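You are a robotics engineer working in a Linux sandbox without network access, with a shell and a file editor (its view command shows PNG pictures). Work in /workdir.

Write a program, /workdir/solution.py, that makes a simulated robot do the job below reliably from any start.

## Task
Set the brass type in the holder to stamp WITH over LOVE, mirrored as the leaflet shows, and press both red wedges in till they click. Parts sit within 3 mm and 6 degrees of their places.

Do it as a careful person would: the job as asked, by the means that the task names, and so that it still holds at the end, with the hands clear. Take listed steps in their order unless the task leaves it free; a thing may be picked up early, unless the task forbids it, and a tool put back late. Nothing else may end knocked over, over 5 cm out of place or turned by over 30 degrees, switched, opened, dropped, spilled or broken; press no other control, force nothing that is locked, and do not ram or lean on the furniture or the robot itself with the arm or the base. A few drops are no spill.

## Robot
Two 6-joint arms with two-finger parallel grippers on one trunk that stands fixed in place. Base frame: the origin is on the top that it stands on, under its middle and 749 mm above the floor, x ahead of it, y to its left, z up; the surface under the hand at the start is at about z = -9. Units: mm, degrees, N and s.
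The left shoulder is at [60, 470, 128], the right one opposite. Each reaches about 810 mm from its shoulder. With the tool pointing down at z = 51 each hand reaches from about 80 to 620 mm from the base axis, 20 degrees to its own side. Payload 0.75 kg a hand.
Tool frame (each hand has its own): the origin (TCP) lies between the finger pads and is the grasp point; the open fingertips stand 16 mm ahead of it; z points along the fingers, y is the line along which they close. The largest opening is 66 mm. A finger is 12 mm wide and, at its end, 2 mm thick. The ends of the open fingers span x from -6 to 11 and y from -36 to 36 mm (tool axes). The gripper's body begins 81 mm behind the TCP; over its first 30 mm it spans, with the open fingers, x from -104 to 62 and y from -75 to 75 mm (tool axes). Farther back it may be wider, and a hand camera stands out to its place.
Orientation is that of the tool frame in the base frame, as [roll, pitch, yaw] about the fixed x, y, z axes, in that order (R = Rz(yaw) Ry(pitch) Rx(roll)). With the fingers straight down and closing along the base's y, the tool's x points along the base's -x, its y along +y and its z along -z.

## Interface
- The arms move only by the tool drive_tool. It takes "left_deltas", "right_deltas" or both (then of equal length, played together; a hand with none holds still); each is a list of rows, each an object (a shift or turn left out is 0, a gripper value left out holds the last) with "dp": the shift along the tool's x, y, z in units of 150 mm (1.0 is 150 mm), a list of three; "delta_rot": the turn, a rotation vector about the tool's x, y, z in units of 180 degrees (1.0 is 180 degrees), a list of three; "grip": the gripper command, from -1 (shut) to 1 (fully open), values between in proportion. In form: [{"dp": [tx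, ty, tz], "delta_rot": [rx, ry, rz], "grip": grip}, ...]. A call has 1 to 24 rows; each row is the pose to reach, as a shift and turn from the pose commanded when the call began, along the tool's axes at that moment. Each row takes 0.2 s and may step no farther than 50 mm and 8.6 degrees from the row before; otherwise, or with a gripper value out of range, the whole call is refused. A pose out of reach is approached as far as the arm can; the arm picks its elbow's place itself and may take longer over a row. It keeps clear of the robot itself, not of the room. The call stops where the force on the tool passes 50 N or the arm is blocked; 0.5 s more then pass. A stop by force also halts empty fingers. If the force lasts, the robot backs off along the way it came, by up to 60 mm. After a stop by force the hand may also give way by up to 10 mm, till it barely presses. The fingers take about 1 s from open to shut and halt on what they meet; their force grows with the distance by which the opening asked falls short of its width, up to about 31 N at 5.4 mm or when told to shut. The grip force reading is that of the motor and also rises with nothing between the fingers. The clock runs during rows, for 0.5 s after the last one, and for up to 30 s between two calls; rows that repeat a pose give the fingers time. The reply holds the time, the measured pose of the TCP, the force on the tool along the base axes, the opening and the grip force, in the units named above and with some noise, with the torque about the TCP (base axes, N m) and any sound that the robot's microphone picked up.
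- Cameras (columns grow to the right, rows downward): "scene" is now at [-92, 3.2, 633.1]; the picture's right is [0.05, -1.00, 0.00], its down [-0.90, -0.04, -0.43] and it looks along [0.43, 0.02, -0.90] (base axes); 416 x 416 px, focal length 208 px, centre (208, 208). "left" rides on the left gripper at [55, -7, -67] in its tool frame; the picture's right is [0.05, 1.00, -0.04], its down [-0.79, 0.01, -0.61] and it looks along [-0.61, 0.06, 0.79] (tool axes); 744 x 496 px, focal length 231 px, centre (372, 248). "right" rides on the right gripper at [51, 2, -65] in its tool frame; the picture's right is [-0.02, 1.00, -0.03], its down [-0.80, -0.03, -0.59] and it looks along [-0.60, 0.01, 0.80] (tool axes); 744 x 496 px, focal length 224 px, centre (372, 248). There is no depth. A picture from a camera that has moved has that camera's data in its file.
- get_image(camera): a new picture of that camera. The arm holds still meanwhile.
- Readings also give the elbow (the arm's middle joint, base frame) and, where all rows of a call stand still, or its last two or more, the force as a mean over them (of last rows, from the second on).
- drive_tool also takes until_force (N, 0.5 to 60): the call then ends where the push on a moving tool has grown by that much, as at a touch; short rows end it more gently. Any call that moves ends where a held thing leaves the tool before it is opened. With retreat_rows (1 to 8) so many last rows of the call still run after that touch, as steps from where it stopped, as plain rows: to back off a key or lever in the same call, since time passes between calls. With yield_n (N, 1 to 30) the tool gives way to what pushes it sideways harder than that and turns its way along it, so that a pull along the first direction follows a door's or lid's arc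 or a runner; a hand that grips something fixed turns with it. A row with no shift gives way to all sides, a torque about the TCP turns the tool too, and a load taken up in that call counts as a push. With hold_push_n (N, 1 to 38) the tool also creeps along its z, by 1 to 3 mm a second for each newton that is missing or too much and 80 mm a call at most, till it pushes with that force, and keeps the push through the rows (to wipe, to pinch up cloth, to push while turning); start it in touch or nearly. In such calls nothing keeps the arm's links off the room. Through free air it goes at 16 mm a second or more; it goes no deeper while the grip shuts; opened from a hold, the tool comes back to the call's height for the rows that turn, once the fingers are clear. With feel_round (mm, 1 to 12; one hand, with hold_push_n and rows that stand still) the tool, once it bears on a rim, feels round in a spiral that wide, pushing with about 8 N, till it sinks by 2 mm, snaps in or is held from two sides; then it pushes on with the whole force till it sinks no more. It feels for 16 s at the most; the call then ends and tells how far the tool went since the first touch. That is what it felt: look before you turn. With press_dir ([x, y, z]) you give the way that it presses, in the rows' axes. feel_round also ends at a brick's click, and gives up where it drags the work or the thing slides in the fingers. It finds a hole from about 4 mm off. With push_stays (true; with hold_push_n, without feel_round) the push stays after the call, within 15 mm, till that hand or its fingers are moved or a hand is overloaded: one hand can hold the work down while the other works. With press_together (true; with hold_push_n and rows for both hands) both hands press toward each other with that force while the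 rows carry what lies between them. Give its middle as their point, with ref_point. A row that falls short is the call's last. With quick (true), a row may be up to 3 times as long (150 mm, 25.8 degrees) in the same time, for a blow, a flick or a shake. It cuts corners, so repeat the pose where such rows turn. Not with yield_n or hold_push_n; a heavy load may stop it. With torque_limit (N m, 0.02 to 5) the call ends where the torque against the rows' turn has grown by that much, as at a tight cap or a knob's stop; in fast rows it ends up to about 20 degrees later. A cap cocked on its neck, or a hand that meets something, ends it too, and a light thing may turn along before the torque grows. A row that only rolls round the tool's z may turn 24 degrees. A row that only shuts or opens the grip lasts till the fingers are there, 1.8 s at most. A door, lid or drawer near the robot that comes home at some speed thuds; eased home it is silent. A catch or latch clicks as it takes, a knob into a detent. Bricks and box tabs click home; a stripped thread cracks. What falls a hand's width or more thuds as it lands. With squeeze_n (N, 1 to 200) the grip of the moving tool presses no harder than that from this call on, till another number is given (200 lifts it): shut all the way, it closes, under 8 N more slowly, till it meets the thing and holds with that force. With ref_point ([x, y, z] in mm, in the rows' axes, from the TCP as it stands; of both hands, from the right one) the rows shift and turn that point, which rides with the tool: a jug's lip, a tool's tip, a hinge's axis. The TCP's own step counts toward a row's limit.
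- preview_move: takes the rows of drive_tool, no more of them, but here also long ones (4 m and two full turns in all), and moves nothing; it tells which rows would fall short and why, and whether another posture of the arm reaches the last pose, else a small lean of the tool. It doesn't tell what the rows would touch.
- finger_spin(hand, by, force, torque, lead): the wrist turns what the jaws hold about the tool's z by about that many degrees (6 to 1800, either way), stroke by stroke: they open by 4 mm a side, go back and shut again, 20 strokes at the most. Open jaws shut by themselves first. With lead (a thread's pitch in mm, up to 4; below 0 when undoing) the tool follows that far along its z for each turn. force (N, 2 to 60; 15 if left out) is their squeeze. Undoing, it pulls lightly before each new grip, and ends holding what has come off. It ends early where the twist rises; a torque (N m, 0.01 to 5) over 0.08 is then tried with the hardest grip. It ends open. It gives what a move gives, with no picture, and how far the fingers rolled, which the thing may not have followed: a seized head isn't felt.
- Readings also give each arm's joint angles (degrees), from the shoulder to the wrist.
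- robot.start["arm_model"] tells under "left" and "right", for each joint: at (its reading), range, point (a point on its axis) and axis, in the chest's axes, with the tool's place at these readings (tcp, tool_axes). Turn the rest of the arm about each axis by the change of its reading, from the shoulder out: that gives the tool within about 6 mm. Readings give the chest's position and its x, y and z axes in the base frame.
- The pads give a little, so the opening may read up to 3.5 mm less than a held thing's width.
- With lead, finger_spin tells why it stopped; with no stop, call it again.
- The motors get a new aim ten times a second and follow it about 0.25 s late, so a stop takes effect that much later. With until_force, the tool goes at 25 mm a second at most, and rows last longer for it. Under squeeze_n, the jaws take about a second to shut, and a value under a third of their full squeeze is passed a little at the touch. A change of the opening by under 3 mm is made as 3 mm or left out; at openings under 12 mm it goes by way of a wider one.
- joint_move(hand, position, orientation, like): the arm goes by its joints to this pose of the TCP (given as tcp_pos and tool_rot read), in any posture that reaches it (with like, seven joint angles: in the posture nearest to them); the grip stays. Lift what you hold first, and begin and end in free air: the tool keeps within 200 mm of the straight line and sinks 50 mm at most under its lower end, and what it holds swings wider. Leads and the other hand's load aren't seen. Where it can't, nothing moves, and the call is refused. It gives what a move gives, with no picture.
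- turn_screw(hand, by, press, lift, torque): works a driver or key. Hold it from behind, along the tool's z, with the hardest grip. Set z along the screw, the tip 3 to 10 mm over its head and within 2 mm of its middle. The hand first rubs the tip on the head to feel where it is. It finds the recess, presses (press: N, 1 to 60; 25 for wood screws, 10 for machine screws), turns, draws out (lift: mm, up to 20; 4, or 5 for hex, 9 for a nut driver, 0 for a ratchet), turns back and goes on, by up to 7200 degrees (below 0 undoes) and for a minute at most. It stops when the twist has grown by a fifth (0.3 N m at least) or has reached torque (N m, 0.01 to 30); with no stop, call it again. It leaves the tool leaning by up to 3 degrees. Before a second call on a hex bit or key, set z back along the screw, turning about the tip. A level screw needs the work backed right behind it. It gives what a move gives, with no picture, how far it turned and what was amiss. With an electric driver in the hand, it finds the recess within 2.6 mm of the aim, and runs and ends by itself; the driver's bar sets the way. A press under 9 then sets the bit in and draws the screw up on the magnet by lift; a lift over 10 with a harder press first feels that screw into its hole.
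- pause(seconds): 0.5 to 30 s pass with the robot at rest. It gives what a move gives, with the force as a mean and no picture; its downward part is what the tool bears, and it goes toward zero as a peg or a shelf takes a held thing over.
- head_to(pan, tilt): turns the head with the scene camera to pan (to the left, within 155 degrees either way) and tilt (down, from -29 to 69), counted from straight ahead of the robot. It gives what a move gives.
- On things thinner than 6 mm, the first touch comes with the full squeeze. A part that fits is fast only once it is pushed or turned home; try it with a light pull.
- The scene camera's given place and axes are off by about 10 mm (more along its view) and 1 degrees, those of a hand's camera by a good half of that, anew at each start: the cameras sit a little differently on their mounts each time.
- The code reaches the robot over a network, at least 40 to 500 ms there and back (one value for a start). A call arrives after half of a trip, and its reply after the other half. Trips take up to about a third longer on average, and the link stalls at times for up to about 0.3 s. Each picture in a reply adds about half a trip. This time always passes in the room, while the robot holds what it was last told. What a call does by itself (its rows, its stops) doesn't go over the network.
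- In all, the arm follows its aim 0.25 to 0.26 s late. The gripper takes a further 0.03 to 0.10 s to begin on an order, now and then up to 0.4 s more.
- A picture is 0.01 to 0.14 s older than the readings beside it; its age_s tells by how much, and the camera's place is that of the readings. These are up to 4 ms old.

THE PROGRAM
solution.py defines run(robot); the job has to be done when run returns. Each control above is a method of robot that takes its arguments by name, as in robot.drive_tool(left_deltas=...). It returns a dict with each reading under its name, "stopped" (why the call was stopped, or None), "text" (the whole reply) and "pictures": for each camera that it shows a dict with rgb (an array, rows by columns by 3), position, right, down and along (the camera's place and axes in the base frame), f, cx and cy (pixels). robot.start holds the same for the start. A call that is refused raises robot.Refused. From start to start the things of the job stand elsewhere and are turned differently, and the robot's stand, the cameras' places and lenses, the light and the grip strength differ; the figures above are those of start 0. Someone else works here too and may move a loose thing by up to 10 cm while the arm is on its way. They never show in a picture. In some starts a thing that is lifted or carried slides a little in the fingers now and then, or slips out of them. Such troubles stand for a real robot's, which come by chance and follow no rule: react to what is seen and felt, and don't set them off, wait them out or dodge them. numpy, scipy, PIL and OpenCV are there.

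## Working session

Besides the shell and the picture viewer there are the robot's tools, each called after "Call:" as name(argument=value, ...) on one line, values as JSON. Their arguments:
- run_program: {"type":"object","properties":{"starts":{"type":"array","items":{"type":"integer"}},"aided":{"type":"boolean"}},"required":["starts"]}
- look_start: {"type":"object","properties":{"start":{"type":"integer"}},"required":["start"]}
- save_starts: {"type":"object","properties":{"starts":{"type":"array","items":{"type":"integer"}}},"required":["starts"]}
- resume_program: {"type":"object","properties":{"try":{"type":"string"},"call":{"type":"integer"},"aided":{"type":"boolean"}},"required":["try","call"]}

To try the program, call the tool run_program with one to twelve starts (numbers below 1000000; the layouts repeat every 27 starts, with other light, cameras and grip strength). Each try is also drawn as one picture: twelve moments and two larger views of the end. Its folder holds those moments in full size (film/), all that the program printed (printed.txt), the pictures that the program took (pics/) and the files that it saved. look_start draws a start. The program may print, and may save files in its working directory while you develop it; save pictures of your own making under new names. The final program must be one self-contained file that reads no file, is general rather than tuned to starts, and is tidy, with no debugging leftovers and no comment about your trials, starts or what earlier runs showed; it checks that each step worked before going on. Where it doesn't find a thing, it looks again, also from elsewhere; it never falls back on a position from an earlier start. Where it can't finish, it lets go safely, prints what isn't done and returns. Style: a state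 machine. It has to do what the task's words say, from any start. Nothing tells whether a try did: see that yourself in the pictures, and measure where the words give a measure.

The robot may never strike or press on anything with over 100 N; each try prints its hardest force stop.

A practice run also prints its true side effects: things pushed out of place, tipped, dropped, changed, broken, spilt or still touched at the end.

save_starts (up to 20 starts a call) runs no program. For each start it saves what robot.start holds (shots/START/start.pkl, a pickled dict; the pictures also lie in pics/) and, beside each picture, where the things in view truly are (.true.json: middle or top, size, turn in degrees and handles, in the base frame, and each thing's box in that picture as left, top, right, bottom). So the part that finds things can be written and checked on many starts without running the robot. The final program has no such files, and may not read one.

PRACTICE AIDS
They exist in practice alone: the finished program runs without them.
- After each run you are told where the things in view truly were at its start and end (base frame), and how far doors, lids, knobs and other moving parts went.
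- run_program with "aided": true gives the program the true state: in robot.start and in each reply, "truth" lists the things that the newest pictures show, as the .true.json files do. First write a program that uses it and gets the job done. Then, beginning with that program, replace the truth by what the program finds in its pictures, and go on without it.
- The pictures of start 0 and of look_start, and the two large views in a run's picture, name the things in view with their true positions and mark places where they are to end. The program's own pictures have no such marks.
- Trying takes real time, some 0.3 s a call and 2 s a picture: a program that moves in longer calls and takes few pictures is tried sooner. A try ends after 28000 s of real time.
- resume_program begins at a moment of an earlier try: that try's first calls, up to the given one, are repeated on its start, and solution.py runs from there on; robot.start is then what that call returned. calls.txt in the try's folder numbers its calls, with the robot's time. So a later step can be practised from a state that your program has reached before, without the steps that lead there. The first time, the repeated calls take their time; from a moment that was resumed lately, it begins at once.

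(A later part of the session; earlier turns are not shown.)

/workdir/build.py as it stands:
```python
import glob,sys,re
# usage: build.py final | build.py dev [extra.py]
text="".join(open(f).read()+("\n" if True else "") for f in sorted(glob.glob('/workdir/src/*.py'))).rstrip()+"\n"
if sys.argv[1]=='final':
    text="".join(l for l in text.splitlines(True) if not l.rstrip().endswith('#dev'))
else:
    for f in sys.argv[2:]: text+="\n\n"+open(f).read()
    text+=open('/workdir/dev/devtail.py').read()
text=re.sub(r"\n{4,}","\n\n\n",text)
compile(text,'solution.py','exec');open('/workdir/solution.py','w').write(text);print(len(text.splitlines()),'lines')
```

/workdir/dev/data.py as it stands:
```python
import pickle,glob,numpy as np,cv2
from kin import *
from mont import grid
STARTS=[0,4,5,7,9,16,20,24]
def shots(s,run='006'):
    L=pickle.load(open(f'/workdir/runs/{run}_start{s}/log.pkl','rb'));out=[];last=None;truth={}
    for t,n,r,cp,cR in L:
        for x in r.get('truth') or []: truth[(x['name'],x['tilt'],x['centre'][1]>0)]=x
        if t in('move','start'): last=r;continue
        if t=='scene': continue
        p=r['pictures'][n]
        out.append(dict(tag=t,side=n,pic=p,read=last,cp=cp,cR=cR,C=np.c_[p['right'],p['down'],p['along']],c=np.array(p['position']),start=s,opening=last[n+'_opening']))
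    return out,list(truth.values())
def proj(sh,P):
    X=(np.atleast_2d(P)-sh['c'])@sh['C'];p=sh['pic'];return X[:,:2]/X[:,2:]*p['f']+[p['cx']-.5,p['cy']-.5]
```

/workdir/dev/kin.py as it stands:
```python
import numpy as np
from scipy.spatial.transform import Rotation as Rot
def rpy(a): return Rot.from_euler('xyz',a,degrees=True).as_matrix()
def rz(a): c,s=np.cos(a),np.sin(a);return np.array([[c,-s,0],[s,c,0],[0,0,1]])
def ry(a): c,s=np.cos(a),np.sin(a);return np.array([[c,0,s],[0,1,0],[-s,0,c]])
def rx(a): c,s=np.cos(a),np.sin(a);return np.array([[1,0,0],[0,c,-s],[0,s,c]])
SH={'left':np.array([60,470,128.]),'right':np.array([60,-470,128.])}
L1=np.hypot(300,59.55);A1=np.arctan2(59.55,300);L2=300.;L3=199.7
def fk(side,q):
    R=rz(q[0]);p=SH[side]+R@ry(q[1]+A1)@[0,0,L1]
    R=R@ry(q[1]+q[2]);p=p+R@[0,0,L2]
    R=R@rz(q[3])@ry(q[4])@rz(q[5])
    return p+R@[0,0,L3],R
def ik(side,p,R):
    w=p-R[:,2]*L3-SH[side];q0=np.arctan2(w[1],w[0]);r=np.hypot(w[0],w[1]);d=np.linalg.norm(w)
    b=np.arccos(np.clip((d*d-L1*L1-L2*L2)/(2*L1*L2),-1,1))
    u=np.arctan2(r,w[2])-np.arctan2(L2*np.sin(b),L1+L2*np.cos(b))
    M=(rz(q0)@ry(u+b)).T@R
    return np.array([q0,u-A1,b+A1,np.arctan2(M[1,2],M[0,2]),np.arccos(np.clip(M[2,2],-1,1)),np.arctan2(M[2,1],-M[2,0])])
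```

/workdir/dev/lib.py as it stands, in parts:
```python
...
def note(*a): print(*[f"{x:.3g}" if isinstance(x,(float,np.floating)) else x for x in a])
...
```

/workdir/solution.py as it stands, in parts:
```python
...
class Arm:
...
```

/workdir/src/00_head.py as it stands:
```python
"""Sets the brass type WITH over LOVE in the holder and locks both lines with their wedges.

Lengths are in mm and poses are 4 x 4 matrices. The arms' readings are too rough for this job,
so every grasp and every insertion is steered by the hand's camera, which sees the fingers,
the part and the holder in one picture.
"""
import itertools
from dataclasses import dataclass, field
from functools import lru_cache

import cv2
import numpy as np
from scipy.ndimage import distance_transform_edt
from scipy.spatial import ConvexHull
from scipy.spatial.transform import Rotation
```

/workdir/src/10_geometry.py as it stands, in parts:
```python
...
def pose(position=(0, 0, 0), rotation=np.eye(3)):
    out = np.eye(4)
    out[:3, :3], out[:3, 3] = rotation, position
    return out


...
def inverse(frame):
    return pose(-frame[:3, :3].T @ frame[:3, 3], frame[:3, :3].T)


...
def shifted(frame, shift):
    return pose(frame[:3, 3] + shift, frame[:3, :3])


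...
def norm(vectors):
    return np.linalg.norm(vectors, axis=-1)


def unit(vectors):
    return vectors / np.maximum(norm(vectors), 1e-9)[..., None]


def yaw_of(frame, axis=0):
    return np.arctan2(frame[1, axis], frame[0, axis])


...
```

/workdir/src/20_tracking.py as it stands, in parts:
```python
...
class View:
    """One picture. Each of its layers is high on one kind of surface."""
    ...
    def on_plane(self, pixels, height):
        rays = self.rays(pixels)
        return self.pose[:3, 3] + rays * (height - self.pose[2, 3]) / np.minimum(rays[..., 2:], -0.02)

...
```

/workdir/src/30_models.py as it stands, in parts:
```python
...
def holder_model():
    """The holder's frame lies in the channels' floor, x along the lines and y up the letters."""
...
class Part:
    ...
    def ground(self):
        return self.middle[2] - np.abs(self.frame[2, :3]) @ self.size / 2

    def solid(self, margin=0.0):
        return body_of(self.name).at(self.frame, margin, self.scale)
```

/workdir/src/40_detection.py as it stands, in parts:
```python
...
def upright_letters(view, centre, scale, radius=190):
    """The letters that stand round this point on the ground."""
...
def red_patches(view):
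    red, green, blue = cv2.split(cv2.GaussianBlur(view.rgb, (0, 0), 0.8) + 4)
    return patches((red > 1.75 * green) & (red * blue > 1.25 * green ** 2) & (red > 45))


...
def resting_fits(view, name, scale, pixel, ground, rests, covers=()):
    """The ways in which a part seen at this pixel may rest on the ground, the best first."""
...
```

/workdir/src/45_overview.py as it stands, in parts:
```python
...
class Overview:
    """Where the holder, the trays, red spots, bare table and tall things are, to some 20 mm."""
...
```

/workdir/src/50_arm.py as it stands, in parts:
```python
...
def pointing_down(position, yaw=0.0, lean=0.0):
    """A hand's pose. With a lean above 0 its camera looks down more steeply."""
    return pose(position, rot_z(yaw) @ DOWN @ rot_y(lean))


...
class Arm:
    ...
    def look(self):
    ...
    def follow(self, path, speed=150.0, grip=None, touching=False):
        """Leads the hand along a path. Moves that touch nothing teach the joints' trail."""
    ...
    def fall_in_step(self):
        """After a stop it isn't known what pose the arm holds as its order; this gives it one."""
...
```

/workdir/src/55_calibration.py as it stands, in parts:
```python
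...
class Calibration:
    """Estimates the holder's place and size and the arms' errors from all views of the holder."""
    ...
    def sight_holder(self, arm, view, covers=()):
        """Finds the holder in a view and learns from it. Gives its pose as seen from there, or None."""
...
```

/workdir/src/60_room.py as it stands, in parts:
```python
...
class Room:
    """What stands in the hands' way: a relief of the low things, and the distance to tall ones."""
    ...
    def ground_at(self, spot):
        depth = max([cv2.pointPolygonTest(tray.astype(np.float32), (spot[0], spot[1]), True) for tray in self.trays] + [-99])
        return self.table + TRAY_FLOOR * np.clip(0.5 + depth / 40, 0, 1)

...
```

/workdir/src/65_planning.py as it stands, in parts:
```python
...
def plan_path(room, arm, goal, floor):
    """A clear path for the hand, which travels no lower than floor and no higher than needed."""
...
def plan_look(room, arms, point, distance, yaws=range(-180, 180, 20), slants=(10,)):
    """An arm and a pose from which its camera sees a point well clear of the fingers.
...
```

```bash
cd /workdir && cat src/55_calibration.py src/60_room.py src/65_planning.py; cat dev/devtail.py dev/lib.py
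```

```text
# ------------------------------------------------- calibrating both arms on the bolted-down holder

ARM_DOUBT = np.r_[np.array([1.5, 1.5, 1.5, 3, 2, 3]) * DEG, spread(3, 0.4)[:5], spread((0.4, 0.4, 0.8), 0.3)]


class Calibration:
    """Estimates the holder's place and size and the arms' errors from all views of the holder."""

    def __init__(self, arms, spot):
        self.arms = arms
        self.prior = np.r_[spot, 5.0, -90 * DEG, 1.0, np.zeros(2 * len(ARM_DOUBT))]
        self.stiffness = np.diag(np.r_[30, 30, 6, 20 * DEG, 0.06, ARM_DOUBT, ARM_DOUBT] ** -2.0)
        self.state, self.covariance = self.prior.copy(), np.linalg.inv(self.stiffness)
        self.sightings = []

    @property
    def holder(self):
        return pose(self.state[:3], rot_z(self.state[3]))

    @property
    def scale(self):
        return self.state[4]

    @property
    def table(self):
        return self.state[2] - HOLDER_FLOOR * self.scale

    def columns(self, arm):
        return 5 + len(ARM_DOUBT) * self.arms.index(arm) + np.arange(len(ARM_DOUBT))

    def mismatch(self, arm, joints, seen):
        """How far off the holder is where a view puts it, and how that changes with the state.
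        seen is its pose in the camera's frame, were its scale 1."""
        tool, points, axes = linkage(arm.side, joints + arm.errors[:6])
        stand = arm.stand
        hand = stand @ tool @ arm.fingertips
        camera = hand @ arm.mount
        holder = camera @ pose(seen[:3, 3] * self.scale, seen[:3, :3])

        def turns(about, through):
            return np.c_[np.cross(about, holder[:3, 3] - through), about]

        slopes = np.zeros((6, len(self.state)))
        slopes[(0, 1, 2, 5), (0, 1, 2, 3)] = -1
        slopes[:3, 4] = camera[:3, :3] @ seen[:3, 3]
        slopes[:, self.columns(arm)] = np.r_[
            turns(axes @ stand[:3, :3].T, apply(stand, points)), np.eye(3, 6), turns(np.eye(2, 3), SHOULDERS[arm.side]),
            hand[:3, :3].T @ np.eye(3, 6), turns(hand[:3, :3].T, hand[:3, 3])].T
        return difference(holder, self.holder), slopes

    def doubt(self, arm, view):
        """The covariance of the holder's pose in this view's frame."""
        seen = inverse(view.pose) @ self.holder
        slopes = self.mismatch(arm, arm.joints, pose(seen[:3, 3] / self.scale, seen[:3, :3]))[1]
        slopes = np.kron(np.eye(2), view.pose[:3, :3].T) @ slopes
        return 2 * slopes @ self.covariance @ slopes.T + np.diag(spread(0.5, 0.15) ** 2)

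    def add(self, arm, view, fit):
        turn = np.kron(np.eye(2), view.pose[:3, :3])
        noise = 4 * turn @ np.linalg.inv(fit.information + 1e-6 * np.eye(6)) @ turn.T + np.diag(spread(0.15, 0.06) ** 2)
        self.sightings.append((arm, view.given, pose(fit.frame[:3, 3] / self.scale, fit.frame[:3, :3]), np.linalg.inv(noise)))
        joints = [each.joints_of(given) for each, given, _, _ in self.sightings]
        for tolerance in (1e6, 300, 30, 15):
            matrix, pull = self.stiffness.copy(), self.stiffness @ (self.prior - self.state)
            for (each, _, seen, weight), angles in zip(self.sightings, joints):
                off, slopes = self.mismatch(each, angles, seen)
                weighted = slopes.T @ weight / (1 + off @ weight @ off / tolerance)
                matrix += weighted @ slopes
                pull -= weighted @ off
            self.covariance = np.linalg.inv(matrix)
            self.state = self.state + self.covariance @ pull
            for each in self.arms:
                each.errors = self.state[self.columns(each)]
        view.pose = arm.hand @ arm.mount
        note("calibration", arm.side, self.state[:3], self.state[3] / DEG, self.scale, off / spread(1, 1))  #dev

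    def sight_holder(self, arm, view, covers=()):
        """Finds the holder in a view and learns from it. Gives its pose as seen from there, or None."""
        model, doubt = holder_model(), self.doubt(arm, view)
        expected = inverse(view.pose) @ self.holder
        axes = expected[:3, :3]
        reach = np.minimum(2.2 * np.sqrt(np.diag(axes.T @ doubt[:3, :3] @ axes)), (55, 55, 30))
        guesses = [expected]
        if reach.max() > 4:
            swing = np.ceil(min(2.2 * np.sqrt(np.trace(doubt[3:, 3:])) / DEG, 24) / 3 - 0.5) * 3
            frames = [expected @ pose(rotation=rot_z(yaw * DEG)) for yaw in np.arange(-swing, swing + 1, 3)]
            shifts = box(*[np.arange(-(far // step), far // step + 1) * step for far, step in zip(reach, (2.5, 2.5, 7))])
            guesses = [fit_model(view, model, start, self.scale, 4 * doubt, (10, 8, 6, 4, 3, 2), covers, expected)
                       for start in rough_poses(view, model, frames, self.scale, shifts @ axes.T, 6, covers, blur=2.5)]
            guesses = [max(guesses, key=lambda each: each.support).frame]
        fit = max((fit_model(view, model, guesses[0] @ pose((along, 0, 0)), self.scale, 4 * doubt, (3, 2, 2, 1.5), covers, expected)
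                   for along in ((0, -3, 3) if reach[0] > 2 else (0,))), key=lambda each: each.support)
        note("holder", fit.support, fit.count, reach, (inverse(expected) @ fit.frame)[:3, 3])  #dev
        if fit.support < 0.6 or fit.count < 60:
            return None
        self.add(arm, view, fit)
        seen = self.sightings[-1][2]
        return pose(apply(view.pose, seen[:3, 3] * self.scale), self.holder[:3, :3])

# ------------------------------------------------------------------------ room for the hands

RELIEF_CORNER, RELIEF_SHAPE = np.array([-50.0, -620.0]), (750, 1240)
SPACE_CELL = 10.0
OUT_OF_THE_QUESTION = 40.0


@lru_cache(None)
def hand_points(opening):
    """Points on the fingers' ends, on the hand's underside, and all over the hand."""
    def fingers(heights, count):
        return np.concatenate([box(np.linspace(-5 - min(0.36 * up, 25), 5 + min(0.25 * up, 20), count),
                                   np.outer((1, -1), opening / 2 + np.array([min(0.1 * up, 5), 2 + 0.42 * up])).ravel(),
                                   (-up,)) for up in heights])

    underside = np.r_[fingers((40, 60, 80), 3), box((44, 62), (-12, 12), (-75, -105)),
                      box((-32, 32), np.linspace(-75, 75, 8), (-97,)),
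                      box((-60, -85, -110), (-28, -9, 9, 28), (-106,)), box((-113,), (-28, -9, 9, 28), (-130, -165))]
    whole = np.r_[fingers((0, 20), 2), underside, box((-32, 32), (-75, 0, 75), (-130,)),
                  box((-30, 30), (-30, 30), (-165, -205, -245))]
    return fingers((0, 4, 8, 13, 19, 27), 4), underside, whole


class Room:
    """What stands in the hands' way: a relief of the low things, and the distance to tall ones."""

    def __init__(self, overview, shift):
        self.overview, self.shift = overview, shift
        self.trays = [tray + shift for tray in overview.trays]
        ground = MAP_POINTS[::2, ::2]
        heights = np.where(norm(ground) < 40, 500.0, 0.0)
        for shoulder in SHOULDERS.values():
            heights[norm(ground - shoulder[:2]) < 45] = 150
        cells = np.round((overview.columns[:, :2] + shift - MAP_CORNER) / SPACE_CELL).astype(int)
        np.maximum.at(heights, tuple(np.clip(cells, 0, np.array(heights.shape) - 1).T), overview.columns[:, 2])
        self.space = distance_transform_edt(heights[..., None] <= np.arange(0, 520, SPACE_CELL)) * SPACE_CELL
        self.lay_out(-5.0, [])

    def lay_out(self, table, solids):
        """Builds the relief anew from the table's height and the solids that are on it."""
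        def raise_to(relief, outline, height):
            cells = cv2.convexHull(np.round(outline[:, :2] - RELIEF_CORNER)[:, ::-1].astype(np.int32))
            cv2.fillConvexPoly(relief, cells, float(height))

        fine, rims = np.full((2, *RELIEF_SHAPE), table, np.float32)
        plates = [box((-45, 165), (side * 365, side * 575), (22,)) for side in (1, -1)] + [box((-55, 55), (-55, 55), (15,))]
        for corners in sorted(plates + [solid.corners for solid in solids], key=lambda corners: corners[:, 2].max()):
            raise_to(fine, corners, corners[:, 2].max())
        for tray in self.trays:
            raise_to(rims, tray, table + TRAY_RIM)
        self.table = table
        self.coarse = cv2.dilate(np.maximum(fine, rims), np.ones((23, 23), np.uint8))
        self.fine = cv2.dilate(np.where(fine > table + 1, fine, fine - 4), np.ones((3, 3), np.uint8))

    def ground_at(self, spot):
        depth = max([cv2.pointPolygonTest(tray.astype(np.float32), (spot[0], spot[1]), True) for tray in self.trays] + [-99])
        return self.table + TRAY_FLOOR * np.clip(0.5 + depth / 40, 0, 1)

    def clearance(self, points):
        return look_up(self.space, np.r_[MAP_CORNER, 0], SPACE_CELL, points)

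    def cost(self, arm, hands, opening):
        """How awkward each of these poses is for an arm: 0 where it has reach and room to spare."""
        hands = np.asarray(hands)
        joints = arm.joints_at(hands)
        spare = np.minimum(joints - JOINT_LIMITS[:, 0], JOINT_LIMITS[:, 1] - joints) / DEG
        spare[:, 2] = np.minimum(spare[:, 2], (joints[:, 2] - ELBOW_CRANK) / DEG - 14)
        spare[:, 4] = np.minimum(spare[:, 4], joints[:, 4] / DEG - 12)
        cost = np.sum((18 - spare).clip(0) ** 2 / 100 + OUT_OF_THE_QUESTION * (spare < 3), 1)
        near = cost < OUT_OF_THE_QUESTION
        hands, joints = hands[near], joints[near]
        fingers, underside, whole = (points @ hands[:, :3, :3].transpose(0, 2, 1) + hands[:, None, :3, 3]
                                     for points in hand_points(round(opening)))
        for relief, points, margin in ((self.fine, fingers, 0.5), (self.coarse, underside, 8.0)):
            sunk = (look_up(relief, RELIEF_CORNER, 1, points[..., :2]) + margin - points[..., 2]).max(1).clip(0)
            cost[near] += sunk * (0.5 + 0.15 * sunk)
        upper = joints[:, 1] + ELBOW_CRANK
        elbows = SHOULDERS[arm.side] + UPPER_ARM * np.c_[
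            np.sin(upper) * np.cos(joints[:, 0]), np.sin(upper) * np.sin(joints[:, 0]), np.cos(upper)]
        wrists = hands[:, :3, 3] - hands[:, :3, 2] * (HAND_LENGTH + FINGERTIPS[2, 3])
        forearms = wrists[:, None] + np.linspace(0, 1, 9)[:, None] * (elbows - wrists)[:, None]
        clearance = np.minimum(self.clearance(whole).min(1), self.clearance(forearms).min(1) - 30)
        cost[near] += ((50 - clearance).clip(0) / 20) ** 4
        return cost

    def free_spots(self):
        """Places on the bare table where a part can be put down."""
        bare = reshaped(self.overview.bare, (cv2.MORPH_CLOSE, 45), (cv2.MORPH_ERODE, 85))[::2, ::2]
        spots = np.insert(MAP_POINTS[::2, ::2][bare] + self.shift, 2, self.table, 1)
        around = spots[:, None, :2] + box((-25, 0, 25), (-25, 0, 25), (0,))[:, :2]
        flat = look_up(self.coarse, RELIEF_CORNER, 1, around).max(1) < self.table + 1
        return spots[flat & (self.clearance(spots + 100 * UP) > 85) & (spots[:, 0] > 80)]

# ------------------------------------------------------------------------------------ planning

GREATEST_LEAN = 52 * DEG
GRIP_PLAY = 9.0
COST_OF_A_PICK = 2.5


@lru_cache(None)
def grasp_turns():
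    """The hand's rotations in a part's frame that close the fingers on two opposite faces."""
    return np.array([faces @ rot_z(flip) @ DOWN @ rot_y(angle * DEG) for faces in (UPRIGHT, rot_z(90 * DEG), rot_x(90 * DEG))
                     for flip in (0, np.pi) for angle in range(0, 360, 5)])


def grasps_of(part):
    """The hand's poses in a part's frame, with the fingertips just short of its middle."""
    grasps = np.tile(np.eye(4), (len(grasp_turns()), 1, 1))
    grasps[:, :3, :3] = grasp_turns()
    grasps[:, :3, 3] = UP * BODY_HEIGHT * part.scale / 2 - 1.5 * grasp_turns()[:, :, 2]
    return grasps


def span_of(part, grasp):
    return np.abs(grasp[..., :3, 1]) @ part.size


def grasp_costs(room, arms, part, grasps, in_holder=False):
    """How awkward it is for each arm to hold the part, where it is, with each grasp."""
    hands = part.frame @ grasps
    lean = np.arccos(np.clip(-hands[:, 2, 2], -1, 1))
    across = np.abs(grasps[:, 1, 1]) > 0.9
    possible = (lean < GREATEST_LEAN) & (np.abs(hands[:, 2, 1]) < 0.6) & (across | (not in_holder))
    costs = np.full((len(arms), len(grasps)), np.inf)
    spans = span_of(part, grasps).round()
    for span in np.unique(spans[possible]):
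        chosen = possible & (spans == span)
        costs[:, chosen] = [room.cost(arm, hands[chosen], span + GRIP_PLAY) for arm in arms]
    camera_low = (-hands[:, 2, 0]).clip(0)
    costs += (lean / (50 * DEG)) ** 2 * (3 if in_holder else 0.7) + camera_low * (3 if in_holder else 0.3) + 1.5 * ~across
    return np.where(costs < OUT_OF_THE_QUESTION, costs, np.inf)


@dataclass
class Transfer:
    """One pick and place: by which arm, with which grasp, and where to."""
    arm: Arm
    grasp: np.ndarray
    target: np.ndarray
    final: bool
    cost: float


def stopovers(room, part, goal):
    """Poses on the bare table in which the part may be put down to be gripped anew."""
    spots = room.free_spots()
    merit = np.minimum(room.clearance(spots + 100 * UP), 170) - 0.2 * (norm(spots - part.middle) + norm(spots - goal[:3, 3]))
    rests = [UPRIGHT] if part.frame[2, 2] > 0.8 else [UPRIGHT, ON_SIDE, ON_SIDE.T, rot_x(np.arctan2(*part.frame[2, 1:3].round()))]
    frames = []
    for _ in range(5):
        if len(spots):
            spot = spots[merit.argmax()]
            frames += [Part.resting(part.name, part.scale, spot, rot_z(yaw * DEG) @ rest).frame
                       for rest in np.unique(np.round(rests), axis=0) for yaw in range(0, 360, 30)]
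            apart = norm(spots - spot) > 70
            spots, merit = spots[apart], merit[apart]
    return frames


def plan_transfer(room, arms, part, goal, held=None):
    """The first pick and place on the cheapest way to bring a part to its goal in the holder.
    held is the grasp if the one arm given already has the part."""
    grasps = grasps_of(part)
    goals = [goal, goal @ pose(rotation=rot_z(np.pi))][:1 + (part.name in REVERSIBLE)]
    pick = grasp_costs(room, arms, part, grasps).ravel()
    frames = list(goals)
    costs = [grasp_costs(room, arms, part.at(frame), grasps, True).ravel() for frame in goals]
    if np.min(pick + costs) > 2 * COST_OF_A_PICK:
        frames += stopovers(room, part, goal)
        costs += [grasp_costs(room, arms, part.at(frame), grasps).ravel() for frame in frames[len(goals):]]
    costs = np.array(costs)
    onward = np.where(np.arange(len(frames)) < len(goals), 0, np.inf)
    for _ in range(4):
        once_held = np.min(costs + onward[:, None], 0)
        onward = np.minimum(onward, COST_OF_A_PICK + np.min(costs + once_held, 1))
    totals = pick + costs + onward[:, None]
    place, choice = np.unravel_index(totals.argmin(), totals.shape)
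    note("plan", part.name, arms[choice // len(grasps)].side, "costs", pick[choice], costs[place, choice], onward[place], "grasp z", grasps[choice % len(grasps)][:3, 2], "to", frames[place][:3, 3], frames[place][:3, 2])  #dev
    if np.isinf(totals.min()):
        raise Setback(f"no grasp brings the {part.name} to its place")
    return Transfer(arms[choice // len(grasps)], grasps[choice % len(grasps)], frames[place], place < len(goals), totals.min())


def swinging_path(start, end, turn, corners, window):
    """A path over some corners on which the hand turns about the vertical within a window."""
    points = np.array([start[:3, 3], *corners, end[:3, 3]])
    along = np.r_[0, np.cumsum(norm(np.diff(points, axis=0)) + 1e-6)]
    rest = spin_of(start[:3, :3].T @ rot_z(-turn) @ end[:3, :3])
    first, last = np.interp(window, (0, 1), (along[1], along[-2]))
    turning = np.linspace(first, last, 2 + int((abs(turn) + norm(rest)) * 6))
    marks = np.unique(np.r_[np.arange(0, along[-1], 25), along, turning])
    return [pose([np.interp(mark, along, axis) for axis in points.T], rot_z(share * turn) @ start[:3, :3] @ spin(share * rest))
            for mark, share in zip(marks, np.clip((marks - first) / (last - first), 0, 1))]


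def plan_path(room, arm, goal, floor):
    """A clear path for the hand, which travels no lower than floor and no higher than needed."""
    start = arm.hand
    turn = (yaw_of(goal, 1) - yaw_of(start, 1) + np.pi) % (2 * np.pi) - np.pi
    travel = (arm.joints_at(goal) - arm.joints) @ (1, 0, 0, 0, 0, -1)
    turn += 2 * np.pi * np.round((travel - turn) / (2 * np.pi))
    middle = (start[:3, 3] + goal[:3, 3]) / 2
    detours = [np.zeros(3)] + [rot_z(angle * DEG)[:, 0] * far for far in (60, 130) for angle in range(0, 360, 60)]
    options = [(0.01 * rise + 0.004 * norm(detour) + 0.1 * (window != (0, 1)), rise, detour, window)
               for rise in (0, 60, 130, 210) for detour in detours
               for window in ((0, 1), (0, 0.05), (0.95, 1), (0.45, 0.55))]
    best_cost, best_path = np.inf, None
    for price, rise, detour, window in sorted(options, key=lambda option: option[0]):
        if price >= best_cost:
            break
        corners = [np.r_[point[:2], max(point[2], floor + rise)] for point in (start[:3, 3], middle + detour, goal[:3, 3])]
        path = swinging_path(start, goal, turn, corners, window)
        costs = room.cost(arm, path, max(arm.opening, 40))
        jump = np.abs(np.diff(arm.joints_at(np.array(path)), axis=0)).max() > 60 * DEG
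        cost = price + np.max(costs - np.interp(range(len(path)), (0, 3, len(path) - 4, len(path) - 1), (costs[0], costs[0], costs[-1], costs[-1])) if len(path) > 8 else costs - max(costs[0], costs[-1])) + 100 * jump
        if cost < best_cost:
            best_cost, best_path = cost, path
    if best_cost > 0.3:  #dev
        note("path", arm.side, best_cost, max(each[2, 3] for each in best_path))  #dev
    if best_cost > OUT_OF_THE_QUESTION:
        raise Setback(f"the {arm.side} hand has no clear path")
    return best_path


def plan_look(room, arms, point, distance, yaws=range(-180, 180, 20), slants=(10,)):
    """An arm and a pose from which its camera sees a point well clear of the fingers.
    A slant is the angle between the line of sight and the vertical."""
    best = (OUT_OF_THE_QUESTION, None, None)
    for arm in arms:
        camera = np.array([50.0, 0.0, -83.0]) if arm.mount is None else arm.mount[:3, 3]
        hands, prices = [], []
        for yaw, slant, lean, farther in itertools.product(yaws, slants, (0, 12, 25), (0, 40, 100)):
            hand = pointing_down(point, yaw * DEG, (lean - slant + 10) * DEG)
            eye = point + rot_z(yaw * DEG) @ rot_y(-(slant - lean / 2) * DEG)[:, 2] * (distance + farther)
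            hands.append(pose(eye - hand[:3, :3] @ camera, hand[:3, :3]))
            prices.append(0.02 * farther + 0.01 * lean)
        effort = np.abs(arm.joints_at(np.array(hands)) - arm.joints) @ (0.5, 0.5, 0.5, 0.1, 0.1, 0.2)
        costs = room.cost(arm, hands, WIDE_OPEN) + prices + effort
        best = min(best, (costs.min(), arm, hands[costs.argmin()]), key=lambda option: option[0])
    if best[1] is None:
        raise Setback("no hand can look there")
    return best[1:]


import pickle as _pickle, time as _time, traceback as _traceback
np.set_printoptions(precision=2, suppress=True, linewidth=250)
_LOG = []
_N = {"call": 0, "pic": 0, "t": 0}
_OUT = []
def note(*a):
    _OUT.append(f"[{_N['call']} p{_N['pic']} {_N['t']:.0f}s] " + " ".join(f"{x:.3g}" if isinstance(x, (float, np.floating)) else " ".join(str(x).split()) for x in a))
def record(kind, **kw):
    _LOG.append(dict(kind=kind, call=_N["call"], pic=_N["pic"], **kw))
class _Spy:
    def __init__(s, r): s.r = r; s.start = r.start; s.Refused = r.Refused
    def __getattr__(s, n):
        def f(**kw):
            r = getattr(s.r, n)(**kw); _N["call"] += 1; _N["pic"] += bool(r.get("pictures")); _N["t"] = r.get("time", _N["t"])
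            record("call", name=n, kw=kw, reply={k: ({c: {a: b for a, b in p.items() if a != "rgb"} for c, p in v.items()} if k == "pictures" else v) for k, v in r.items()})
            if r.get("stopped") or any(w in r["text"].lower() for w in ("sound", "click", "thud", "heard")): note("REPLY", n, r.get("stopped"), "|", [l for l in r["text"].splitlines() if not l.startswith(("left_", "right_", "chest", "head", "time"))])
            return r
        return f
_run = run
def run(robot):
    t0 = _time.process_time()
    try: _run(_Spy(robot))
    except Exception: note("CRASH", _traceback.format_exc()); print("CRASH", _traceback.format_exc()[-600:])
    note("cpu", _time.process_time() - t0)
    _pickle.dump(_LOG, open("log.pkl", "wb")); open("notes.txt", "w").write("\n".join(_OUT) + "\n")
    print(_OUT[-1])
import glob,os
for _f in sorted(glob.glob('/workdir/src/*.py')):
    exec(compile(open(_f).read(),_f,'exec'))
def note(*a): print(*[f"{x:.3g}" if isinstance(x,(float,np.floating)) else x for x in a])
def record(*a,**k): pass
from data import shots,STARTS,grid
import pickle
np.set_printoptions(precision=2,suppress=True,linewidth=200)
def draw(view,items,crop=None,z=2):
    im=cv2.resize(view.rgb.astype('u1')[...,::-1],None,fx=z,fy=z,interpolation=cv2.INTER_CUBIC)
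    for model,frame,scale,covers in items:
        P,N,Ly,_=model.visible(view,frame,scale,covers)
        if not len(P): continue
        u=view.project(P);g=find_edges(view,u,N,Ly,2)
        for p,e in zip(u,g):
            cv2.circle(im,tuple(np.round(((p+.5)*z-.5)*16).astype(int)),16,(0,255,0) if abs(e)<.8 else (0,0,255),-1,cv2.LINE_AA,4)
    if crop is not None:
        x,y,w,h=[int(v) for v in crop];im=cv2.copyMakeBorder(im,400*z,400*z,400*z,400*z,cv2.BORDER_CONSTANT)[(y+400)*z:(y+400+h)*z,(x+400)*z:(x+400+w)*z]
    return im[::-1,::-1].copy()
def read_pose(r,n): return pose(r[n+'_tcp_pos'],Rotation.from_euler('xyz',r[n+'_tool_rot'],degrees=True).as_matrix())
```

View /workdir/start0/pics/000_scene.png

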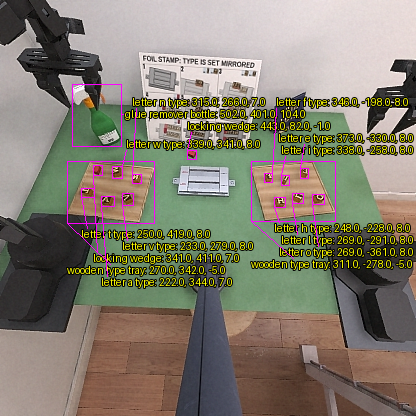

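```bash
cd /workdir && cp solution.py dev/old_solution_collect.py && sed -i 's/^from functools import lru_cache/from enum import Enum, auto\nfrom functools import lru_cache/' src/00_head.py && cat > src/70_job.py <<'EOF'

# ------------------------------------------------------------------------------------- the job

LINES = (("W", "I", "T", "H", WEDGE), ("L", "O", "V", "E", WEDGE))
PARKED = {"left": pointing_down((285, 450, 270)), "right": pointing_down((285, -450, 270))}
HOVER, DROP = 34.0, 2.5


class State(Enum):
    CLEAR_VIEW = auto()
    OVERVIEW = auto()
    CALIBRATE = auto()
    SURVEY = auto()
    CHOOSE = auto()
    INSPECT = auto()
    PICK = auto()
    PUT_DOWN = auto()
    INSERT = auto()
    PRESS = auto()
    RETREAT = auto()
    DONE = auto()


@dataclass(eq=False)
class Slot:
    """A part's place in a holder of scale 1, and the part as it was last seen there."""
    name: str
    place: np.ndarray
    before: list
    part: Part = None
    locked: bool = False


def empty_slots():
    slots = []
    for names, y in zip(LINES, (LINE_OFFSET, -LINE_OFFSET)):
        edge, line = CHANNEL_LENGTH / 2, []
        for name in names:
            line.append(Slot(name, np.array([edge - WIDTHS[name] / 2, y, 0]), line.copy()))
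            edge -= WIDTHS[name]
        line[-1].place[0] -= (edge + CHANNEL_LENGTH / 2) / 2
        slots += line
    return slots


class Job:
    """The state machine. Each state is the method of its name, and returns the next state."""

    def __init__(self, robot):
        self.robot = robot
        self.arms = [Arm(robot, side) for side in ("left", "right")]
        self.slots = empty_slots()
        self.loose = []
        self.calibration = self.room = self.arm = self.slot = self.part = self.transfer = self.in_hand = None

    def lay_out(self, without=None):
        holder, scale = self.calibration.holder, self.calibration.scale
        solids = [solid.at(holder, 0, scale) for solid in holder_model().solids]
        self.room.lay_out(self.calibration.table, solids + [part.solid() for part in self.parts(without)])

    def parts(self, without=None):
        return [part for part in self.loose + [slot.part for slot in self.slots] if part and part is not without]

    def covers(self, view, without=None, held=None):
        parts = [part for part in self.parts(without) + [held] if part and norm(part.middle - view.pose[:3, 3]) < 260]
        return [part.solid(0.7).at(inverse(view.pose)) for part in parts]

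    def travel(self, arm, goal, speed=170.0, grip=None):
        if self.arm not in (None, arm):
            self.travel(self.arm, PARKED[self.arm.side])
        self.arm = arm
        arm.fall_in_step()
        arm.follow(plan_path(self.room, arm, goal, self.calibration.table + 65), speed, grip)

    def look_at(self, arms, point, distance, **choices):
        self.travel(*plan_look(self.room, arms, point, distance, **choices), grip=WIDE_OPEN)
        return self.arm.look()

    def grounded(self, view, part):
        """The part moved along the line of sight till it rests on the ground."""
        sight = unit(part.middle - view.pose[:3, 3])
        return part.at(shifted(part.frame, sight * (self.room.ground_at(part.middle) - part.ground) / sight[2]))

    def scan(self, view, centre, radius):
        """Brings the list of loose parts round a point up to date."""
        scale = self.calibration.scale
        found = upright_letters(view, centre, scale, radius + 20)
        for patch in red_patches(view):
            spot = view.on_plane(patch.mean(0), centre[2] + 12)
            if norm(spot[:2] - centre[:2]) < radius:
                found += [wedge for wedge in resting_fits(view, WEDGE, scale, patch.mean(0), self.room.ground_at(spot), RESTS)[:1]
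                          if wedge.score > 0.7]
        for part in found:
            note("found", part.name, part.score, part.middle, part.ground, part.frame[:3, 2], yaw_of(part.frame) / DEG)  #dev
            part = self.grounded(view, part)
            self.loose = [old for old in self.loose if norm(old.middle - part.middle) > 15] + [part]

    def clear_view(self):
        for arm in self.arms:
            arm.fall_in_step()
            start, goal = arm.hand, PARKED[arm.side]
            top = max(start[2, 3], 290)
            arm.follow([pointing_down(point) for point in ((*start[:2, 3], top), (goal[0, 3], start[1, 3], top), goal[:3, 3])])
        return State.OVERVIEW

    def overview(self):
        self.robot.head_to(pan=0, tilt=62)
        overview = Overview(View(self.robot.get_image(camera="scene")["pictures"]["scene"]))
        self.calibration = Calibration(self.arms, overview.holder)
        self.room = Room(overview, np.zeros(2))
        note("overview", overview.holder, [tray.mean(0) for tray in overview.trays], overview.red_spots)  #dev
        return State.CALIBRATE

    def calibrate(self):
        for arm in self.arms:
            toward = -60 if arm.side == "left" else 60
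            for distance, yaw, slant in ((215, 0, 10), (175, 80, 10), (160, 0, 35), (150, -80, 10)):
                view = self.look_at([arm], self.calibration.holder[:3, 3], distance,
                                    yaws=toward + yaw + np.arange(-30, 31, 15), slants=(slant,))
                self.calibration.sight_holder(arm, view)
            self.room = Room(self.room.overview, self.calibration.holder[:2, 3] - self.room.overview.holder)
            self.lay_out()
        return State.SURVEY

    def survey(self):
        for tray in self.room.trays:
            centre = np.r_[tray.mean(0), self.calibration.table + TRAY_FLOOR]
            self.scan(self.look_at(self.arms, centre, 190), centre, 150)
        return State.DONE


def run(robot):
    job, state = Job(robot), State.CLEAR_VIEW
    while state is not State.DONE:
        note("STATE", state.name)  #dev
        state = getattr(job, state.name.lower())()
EOF
python3 build.py dev
```

```text
1412 lines
```

Call:
run_program(starts=[0], aided=true)

```text
start 0: the program ran to its end; ended at 32 s after 14 calls; force stops 0; side effects: none; picture: runs/009_start0/film.png
truly, at the start (base frame, mm): letter w type middle [339.0, 341.0, 8.0], turned 14.0 degrees; letter i type middle [338.0, -258.0, 8.0], turned -118.0 degrees; letter t type middle [250.0, 419.0, 8.0], turned 175.0 degrees; letter h type middle [248.0, -228.0, 8.0], turned 98.0 degrees; letter l type middle [269.0, -291.0, 8.0], turned 153.0 degrees; letter o type middle [269.0, -361.0, 8.0], turned -166.0 degrees; letter v type middle [233.0, 279.0, 8.0], turned 35.0 degrees; letter e type middle [373.0, -330.0, 8.0], turned -100.0 degrees; locking wedge middle [443.0, 82.0, -1.0], turned -25.0 degrees; locking wedge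 middle [341.0, 411.0, 7.0], turned -95.0 degrees; glue remover bottle middle [502.0, 401.0, 104.0], turned 125.0 degrees; letter n type middle [315.0, 266.0, 7.0], turned -93.0 degrees; wooden type tray middle [270.0, 342.0, -5.0], turned -93.0 degrees; wooden type tray middle [311.0, -278.0, -5.0], turned -80.0 degrees; letter a type middle [222.0, 344.0, 7.0], turned -93.0 degrees; letter f type middle [346.0, -198.0, 8.0], turned -80.0 degrees
truly, at the end (base frame, mm): letter w type middle [339.0, 341.0, 8.0], turned 14.0 degrees; letter i type middle [338.0, -258.0, 8.0], turned -118.0 degrees; letter t type middle [250.0, 419.0, 8.0], turned 175.0 degrees; letter h type middle [248.0, -228.0, 8.0], turned 98.0 degrees; letter l type middle [269.0, -291.0, 8.0], turned 153.0 degrees; letter o type middle [269.0, -361.0, 8.0], turned -166.0 degrees; letter v type middle [233.0, 279.0, 8.0], turned 35.0 degrees; letter e type middle [373.0, -330.0, 8.0], turned -100.0 degrees; locking wedge middle [443.0, 82.0, -1.0], turned -25.0 degrees; letter f type middle [346.0, -198.0, 8.0], turned -80.0 degrees; type setting leaflet middle [584.0, 61.0, 115.0], turned -92.0 degrees; letter n type middle [315.0, 266.0, 7.0], turned -93.0 degrees; wooden type tray middle [311.0, -278.0, -5.0], turned -80.0 degrees; wooden type tray middle [270.0, 342.0, -5.0], turned -93.0 degrees; letter a type middle [222.0, 344.0, 7.0], turned -93.0 degrees; framed proof middle [637.0, -291.0, 44.0], turned -55.0 degrees
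CRASH 84, in run
    state = getattr(job, state.name.lower())()
  File "solution.py", line 1366, in calibrate
    view = self.look_at([arm], self.calibration.holder[:3, 3], distance,
                        yaws=toward + yaw + np.arange(-30, 31, 15), slants=(slant,))
  File "solution.py", line 1324, in look_at
    self.travel(*plan_look(self.room, arms, point, distance, **choices), grip=WIDE_OPEN)
                 ~~~~~~~~~^^^^^^^^^^^^^^^^^^^^^^^^^^^^^^^^^^^^^^^^^^^^^
  File "solution.py", line 1246, in plan_look
    raise Setback("no hand can look there")
<run_path>.Setback: no hand can look there

[14 p5 32s] cpu 3.35
```

```bash
cd /workdir && cat runs/009_start0/notes.txt | cut -c1-260 | head -40; cat runs/009_start0/calls.txt | cut -c1-200; ls runs/009_start0/pics
```

```text
[0 p0 0s] STATE CLEAR_VIEW
[1 p0 1s] sync left [ 0.05 0.33 0.05 0.05 0.09 -0.09] None
[3 p0 5s] sync right [-0.01 0.48 0.06 -0. 0.12 -0.16] None
[4 p0 8s] STATE OVERVIEW
[6 p1 10s] overview [315. 30.] [array([267.3 , 357.16], dtype=float32), array([ 302.1 , -270.22], dtype=float32)] [array([351.67, 439.44]), array([441.25, 93.12])]
[6 p1 10s] STATE CALIBRATE
[8 p2 16s] fingers left 0.964 [0.52 3.25 3.48]
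[8 p2 16s] holder 0.95 537 [55. 55. 30.] [7.46 3.06 4.94]
[8 p2 16s] calibration left [317.83 33.02 4.8 ] -88.7 0.996 [ 0. 0. -0. -0.01 -0. -0. ]
[10 p3 23s] holder 0.966 486 [6.25 5.31 4.46] [ 0.48 -0.36 -0.7 ]
[10 p3 23s] calibration left [320.2 32.59 4.21] -89.5 1.02 [ 0. -0.01 -0.01 0.04 0.04 0.04]
[12 p4 27s] holder 0.959 467 [3.33 2.24 2. ] [-0.66 -0.24 -1.13]
[12 p4 27s] calibration left [320.93 34.77 4.86] -88.7 1.04 [ 0.05 0.01 -0.14 0.03 0.04 0. ]
[14 p5 32s] holder 0.905 399 [1.54 2.88 1.88] [-0.03 -0.12 0.58]
[14 p5 32s] calibration left [322.23 32.11 3.48] -89.1 1.04 [ 0. -0.01 0.06 -0. 0.11 0. ]
[14 p5 32s] CRASH Traceback (most recent call last): File "solution.py", line 1408, in run try: _run(_Spy(robot)) ~~~~^^^^^^^^^^^^^ File "solution.py", line 1384, in run state = getattr(job, state.name.lower())() File "solution.py", line 1366, in calibrate vie
[14 p5 32s] cpu 3.35
1 0.8 s joint_move
2 4.2 s drive_tool
3 5.2 s joint_move
4 8.5 s drive_tool
5 9.8 s head_to
6 10.1 s get_image
7 15.5 s drive_tool
8 15.8 s get_image
9 23.1 s drive_tool
10 23.4 s get_image
11 27.0 s drive_tool
12 27.2 s get_image
13 31.8 s drive_tool
14 32.0 s get_image
000_left.json
000_left.png
000_right.json
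000_right.png
000_scene.json
000_scene.png
007_scene.json
007_scene.png
010_left.json
010_left.png
013_left.json
013_left.png
015_left.json
015_left.png
018_left.json
018_left.png
```

```bash
cd /workdir && cat dev/mont.py dev/data.py; python3 - <<'EOF'
import cv2,numpy as np,glob
fs=sorted(glob.glob('runs/009_start0/pics/01*_left.png'))
ims=[cv2.resize(cv2.imread(f),None,fx=.6,fy=.6,interpolation=cv2.INTER_AREA) for f in fs]
cv2.imwrite('/tmp/m.png',np.vstack([np.hstack(ims[:2]),np.hstack(ims[2:4])]))
EOF
```

```text
import pickle,cv2,numpy as np,sys
def load(run): return pickle.load(open(f'{run}/log.pkl','rb'))
def grid(ims,cols):
    h=max(i.shape[0] for i in ims);w=max(i.shape[1] for i in ims)
    ims=[cv2.copyMakeBorder(i,0,h-i.shape[0],0,w-i.shape[1],cv2.BORDER_CONSTANT) for i in ims]
    while len(ims)%cols: ims.append(np.zeros_like(ims[0]))
    return np.vstack([np.hstack(ims[i:i+cols]) for i in range(0,len(ims),cols)])
import pickle,glob,numpy as np,cv2
from kin import *
from mont import grid
STARTS=[0,4,5,7,9,16,20,24]
def shots(s,run='006'):
    L=pickle.load(open(f'/workdir/runs/{run}_start{s}/log.pkl','rb'));out=[];last=None;truth={}
    for t,n,r,cp,cR in L:
        for x in r.get('truth') or []: truth[(x['name'],x['tilt'],x['centre'][1]>0)]=x
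        if t in('move','start'): last=r;continue
        if t=='scene': continue
        p=r['pictures'][n]
        out.append(dict(tag=t,side=n,pic=p,read=last,cp=cp,cR=cR,C=np.c_[p['right'],p['down'],p['along']],c=np.array(p['position']),start=s,opening=last[n+'_opening']))
    return out,list(truth.values())
def proj(sh,P):
    X=(np.atleast_2d(P)-sh['c'])@sh['C'];p=sh['pic'];return X[:,:2]/X[:,2:]*p['f']+[p['cx']-.5,p['cy']-.5]
```

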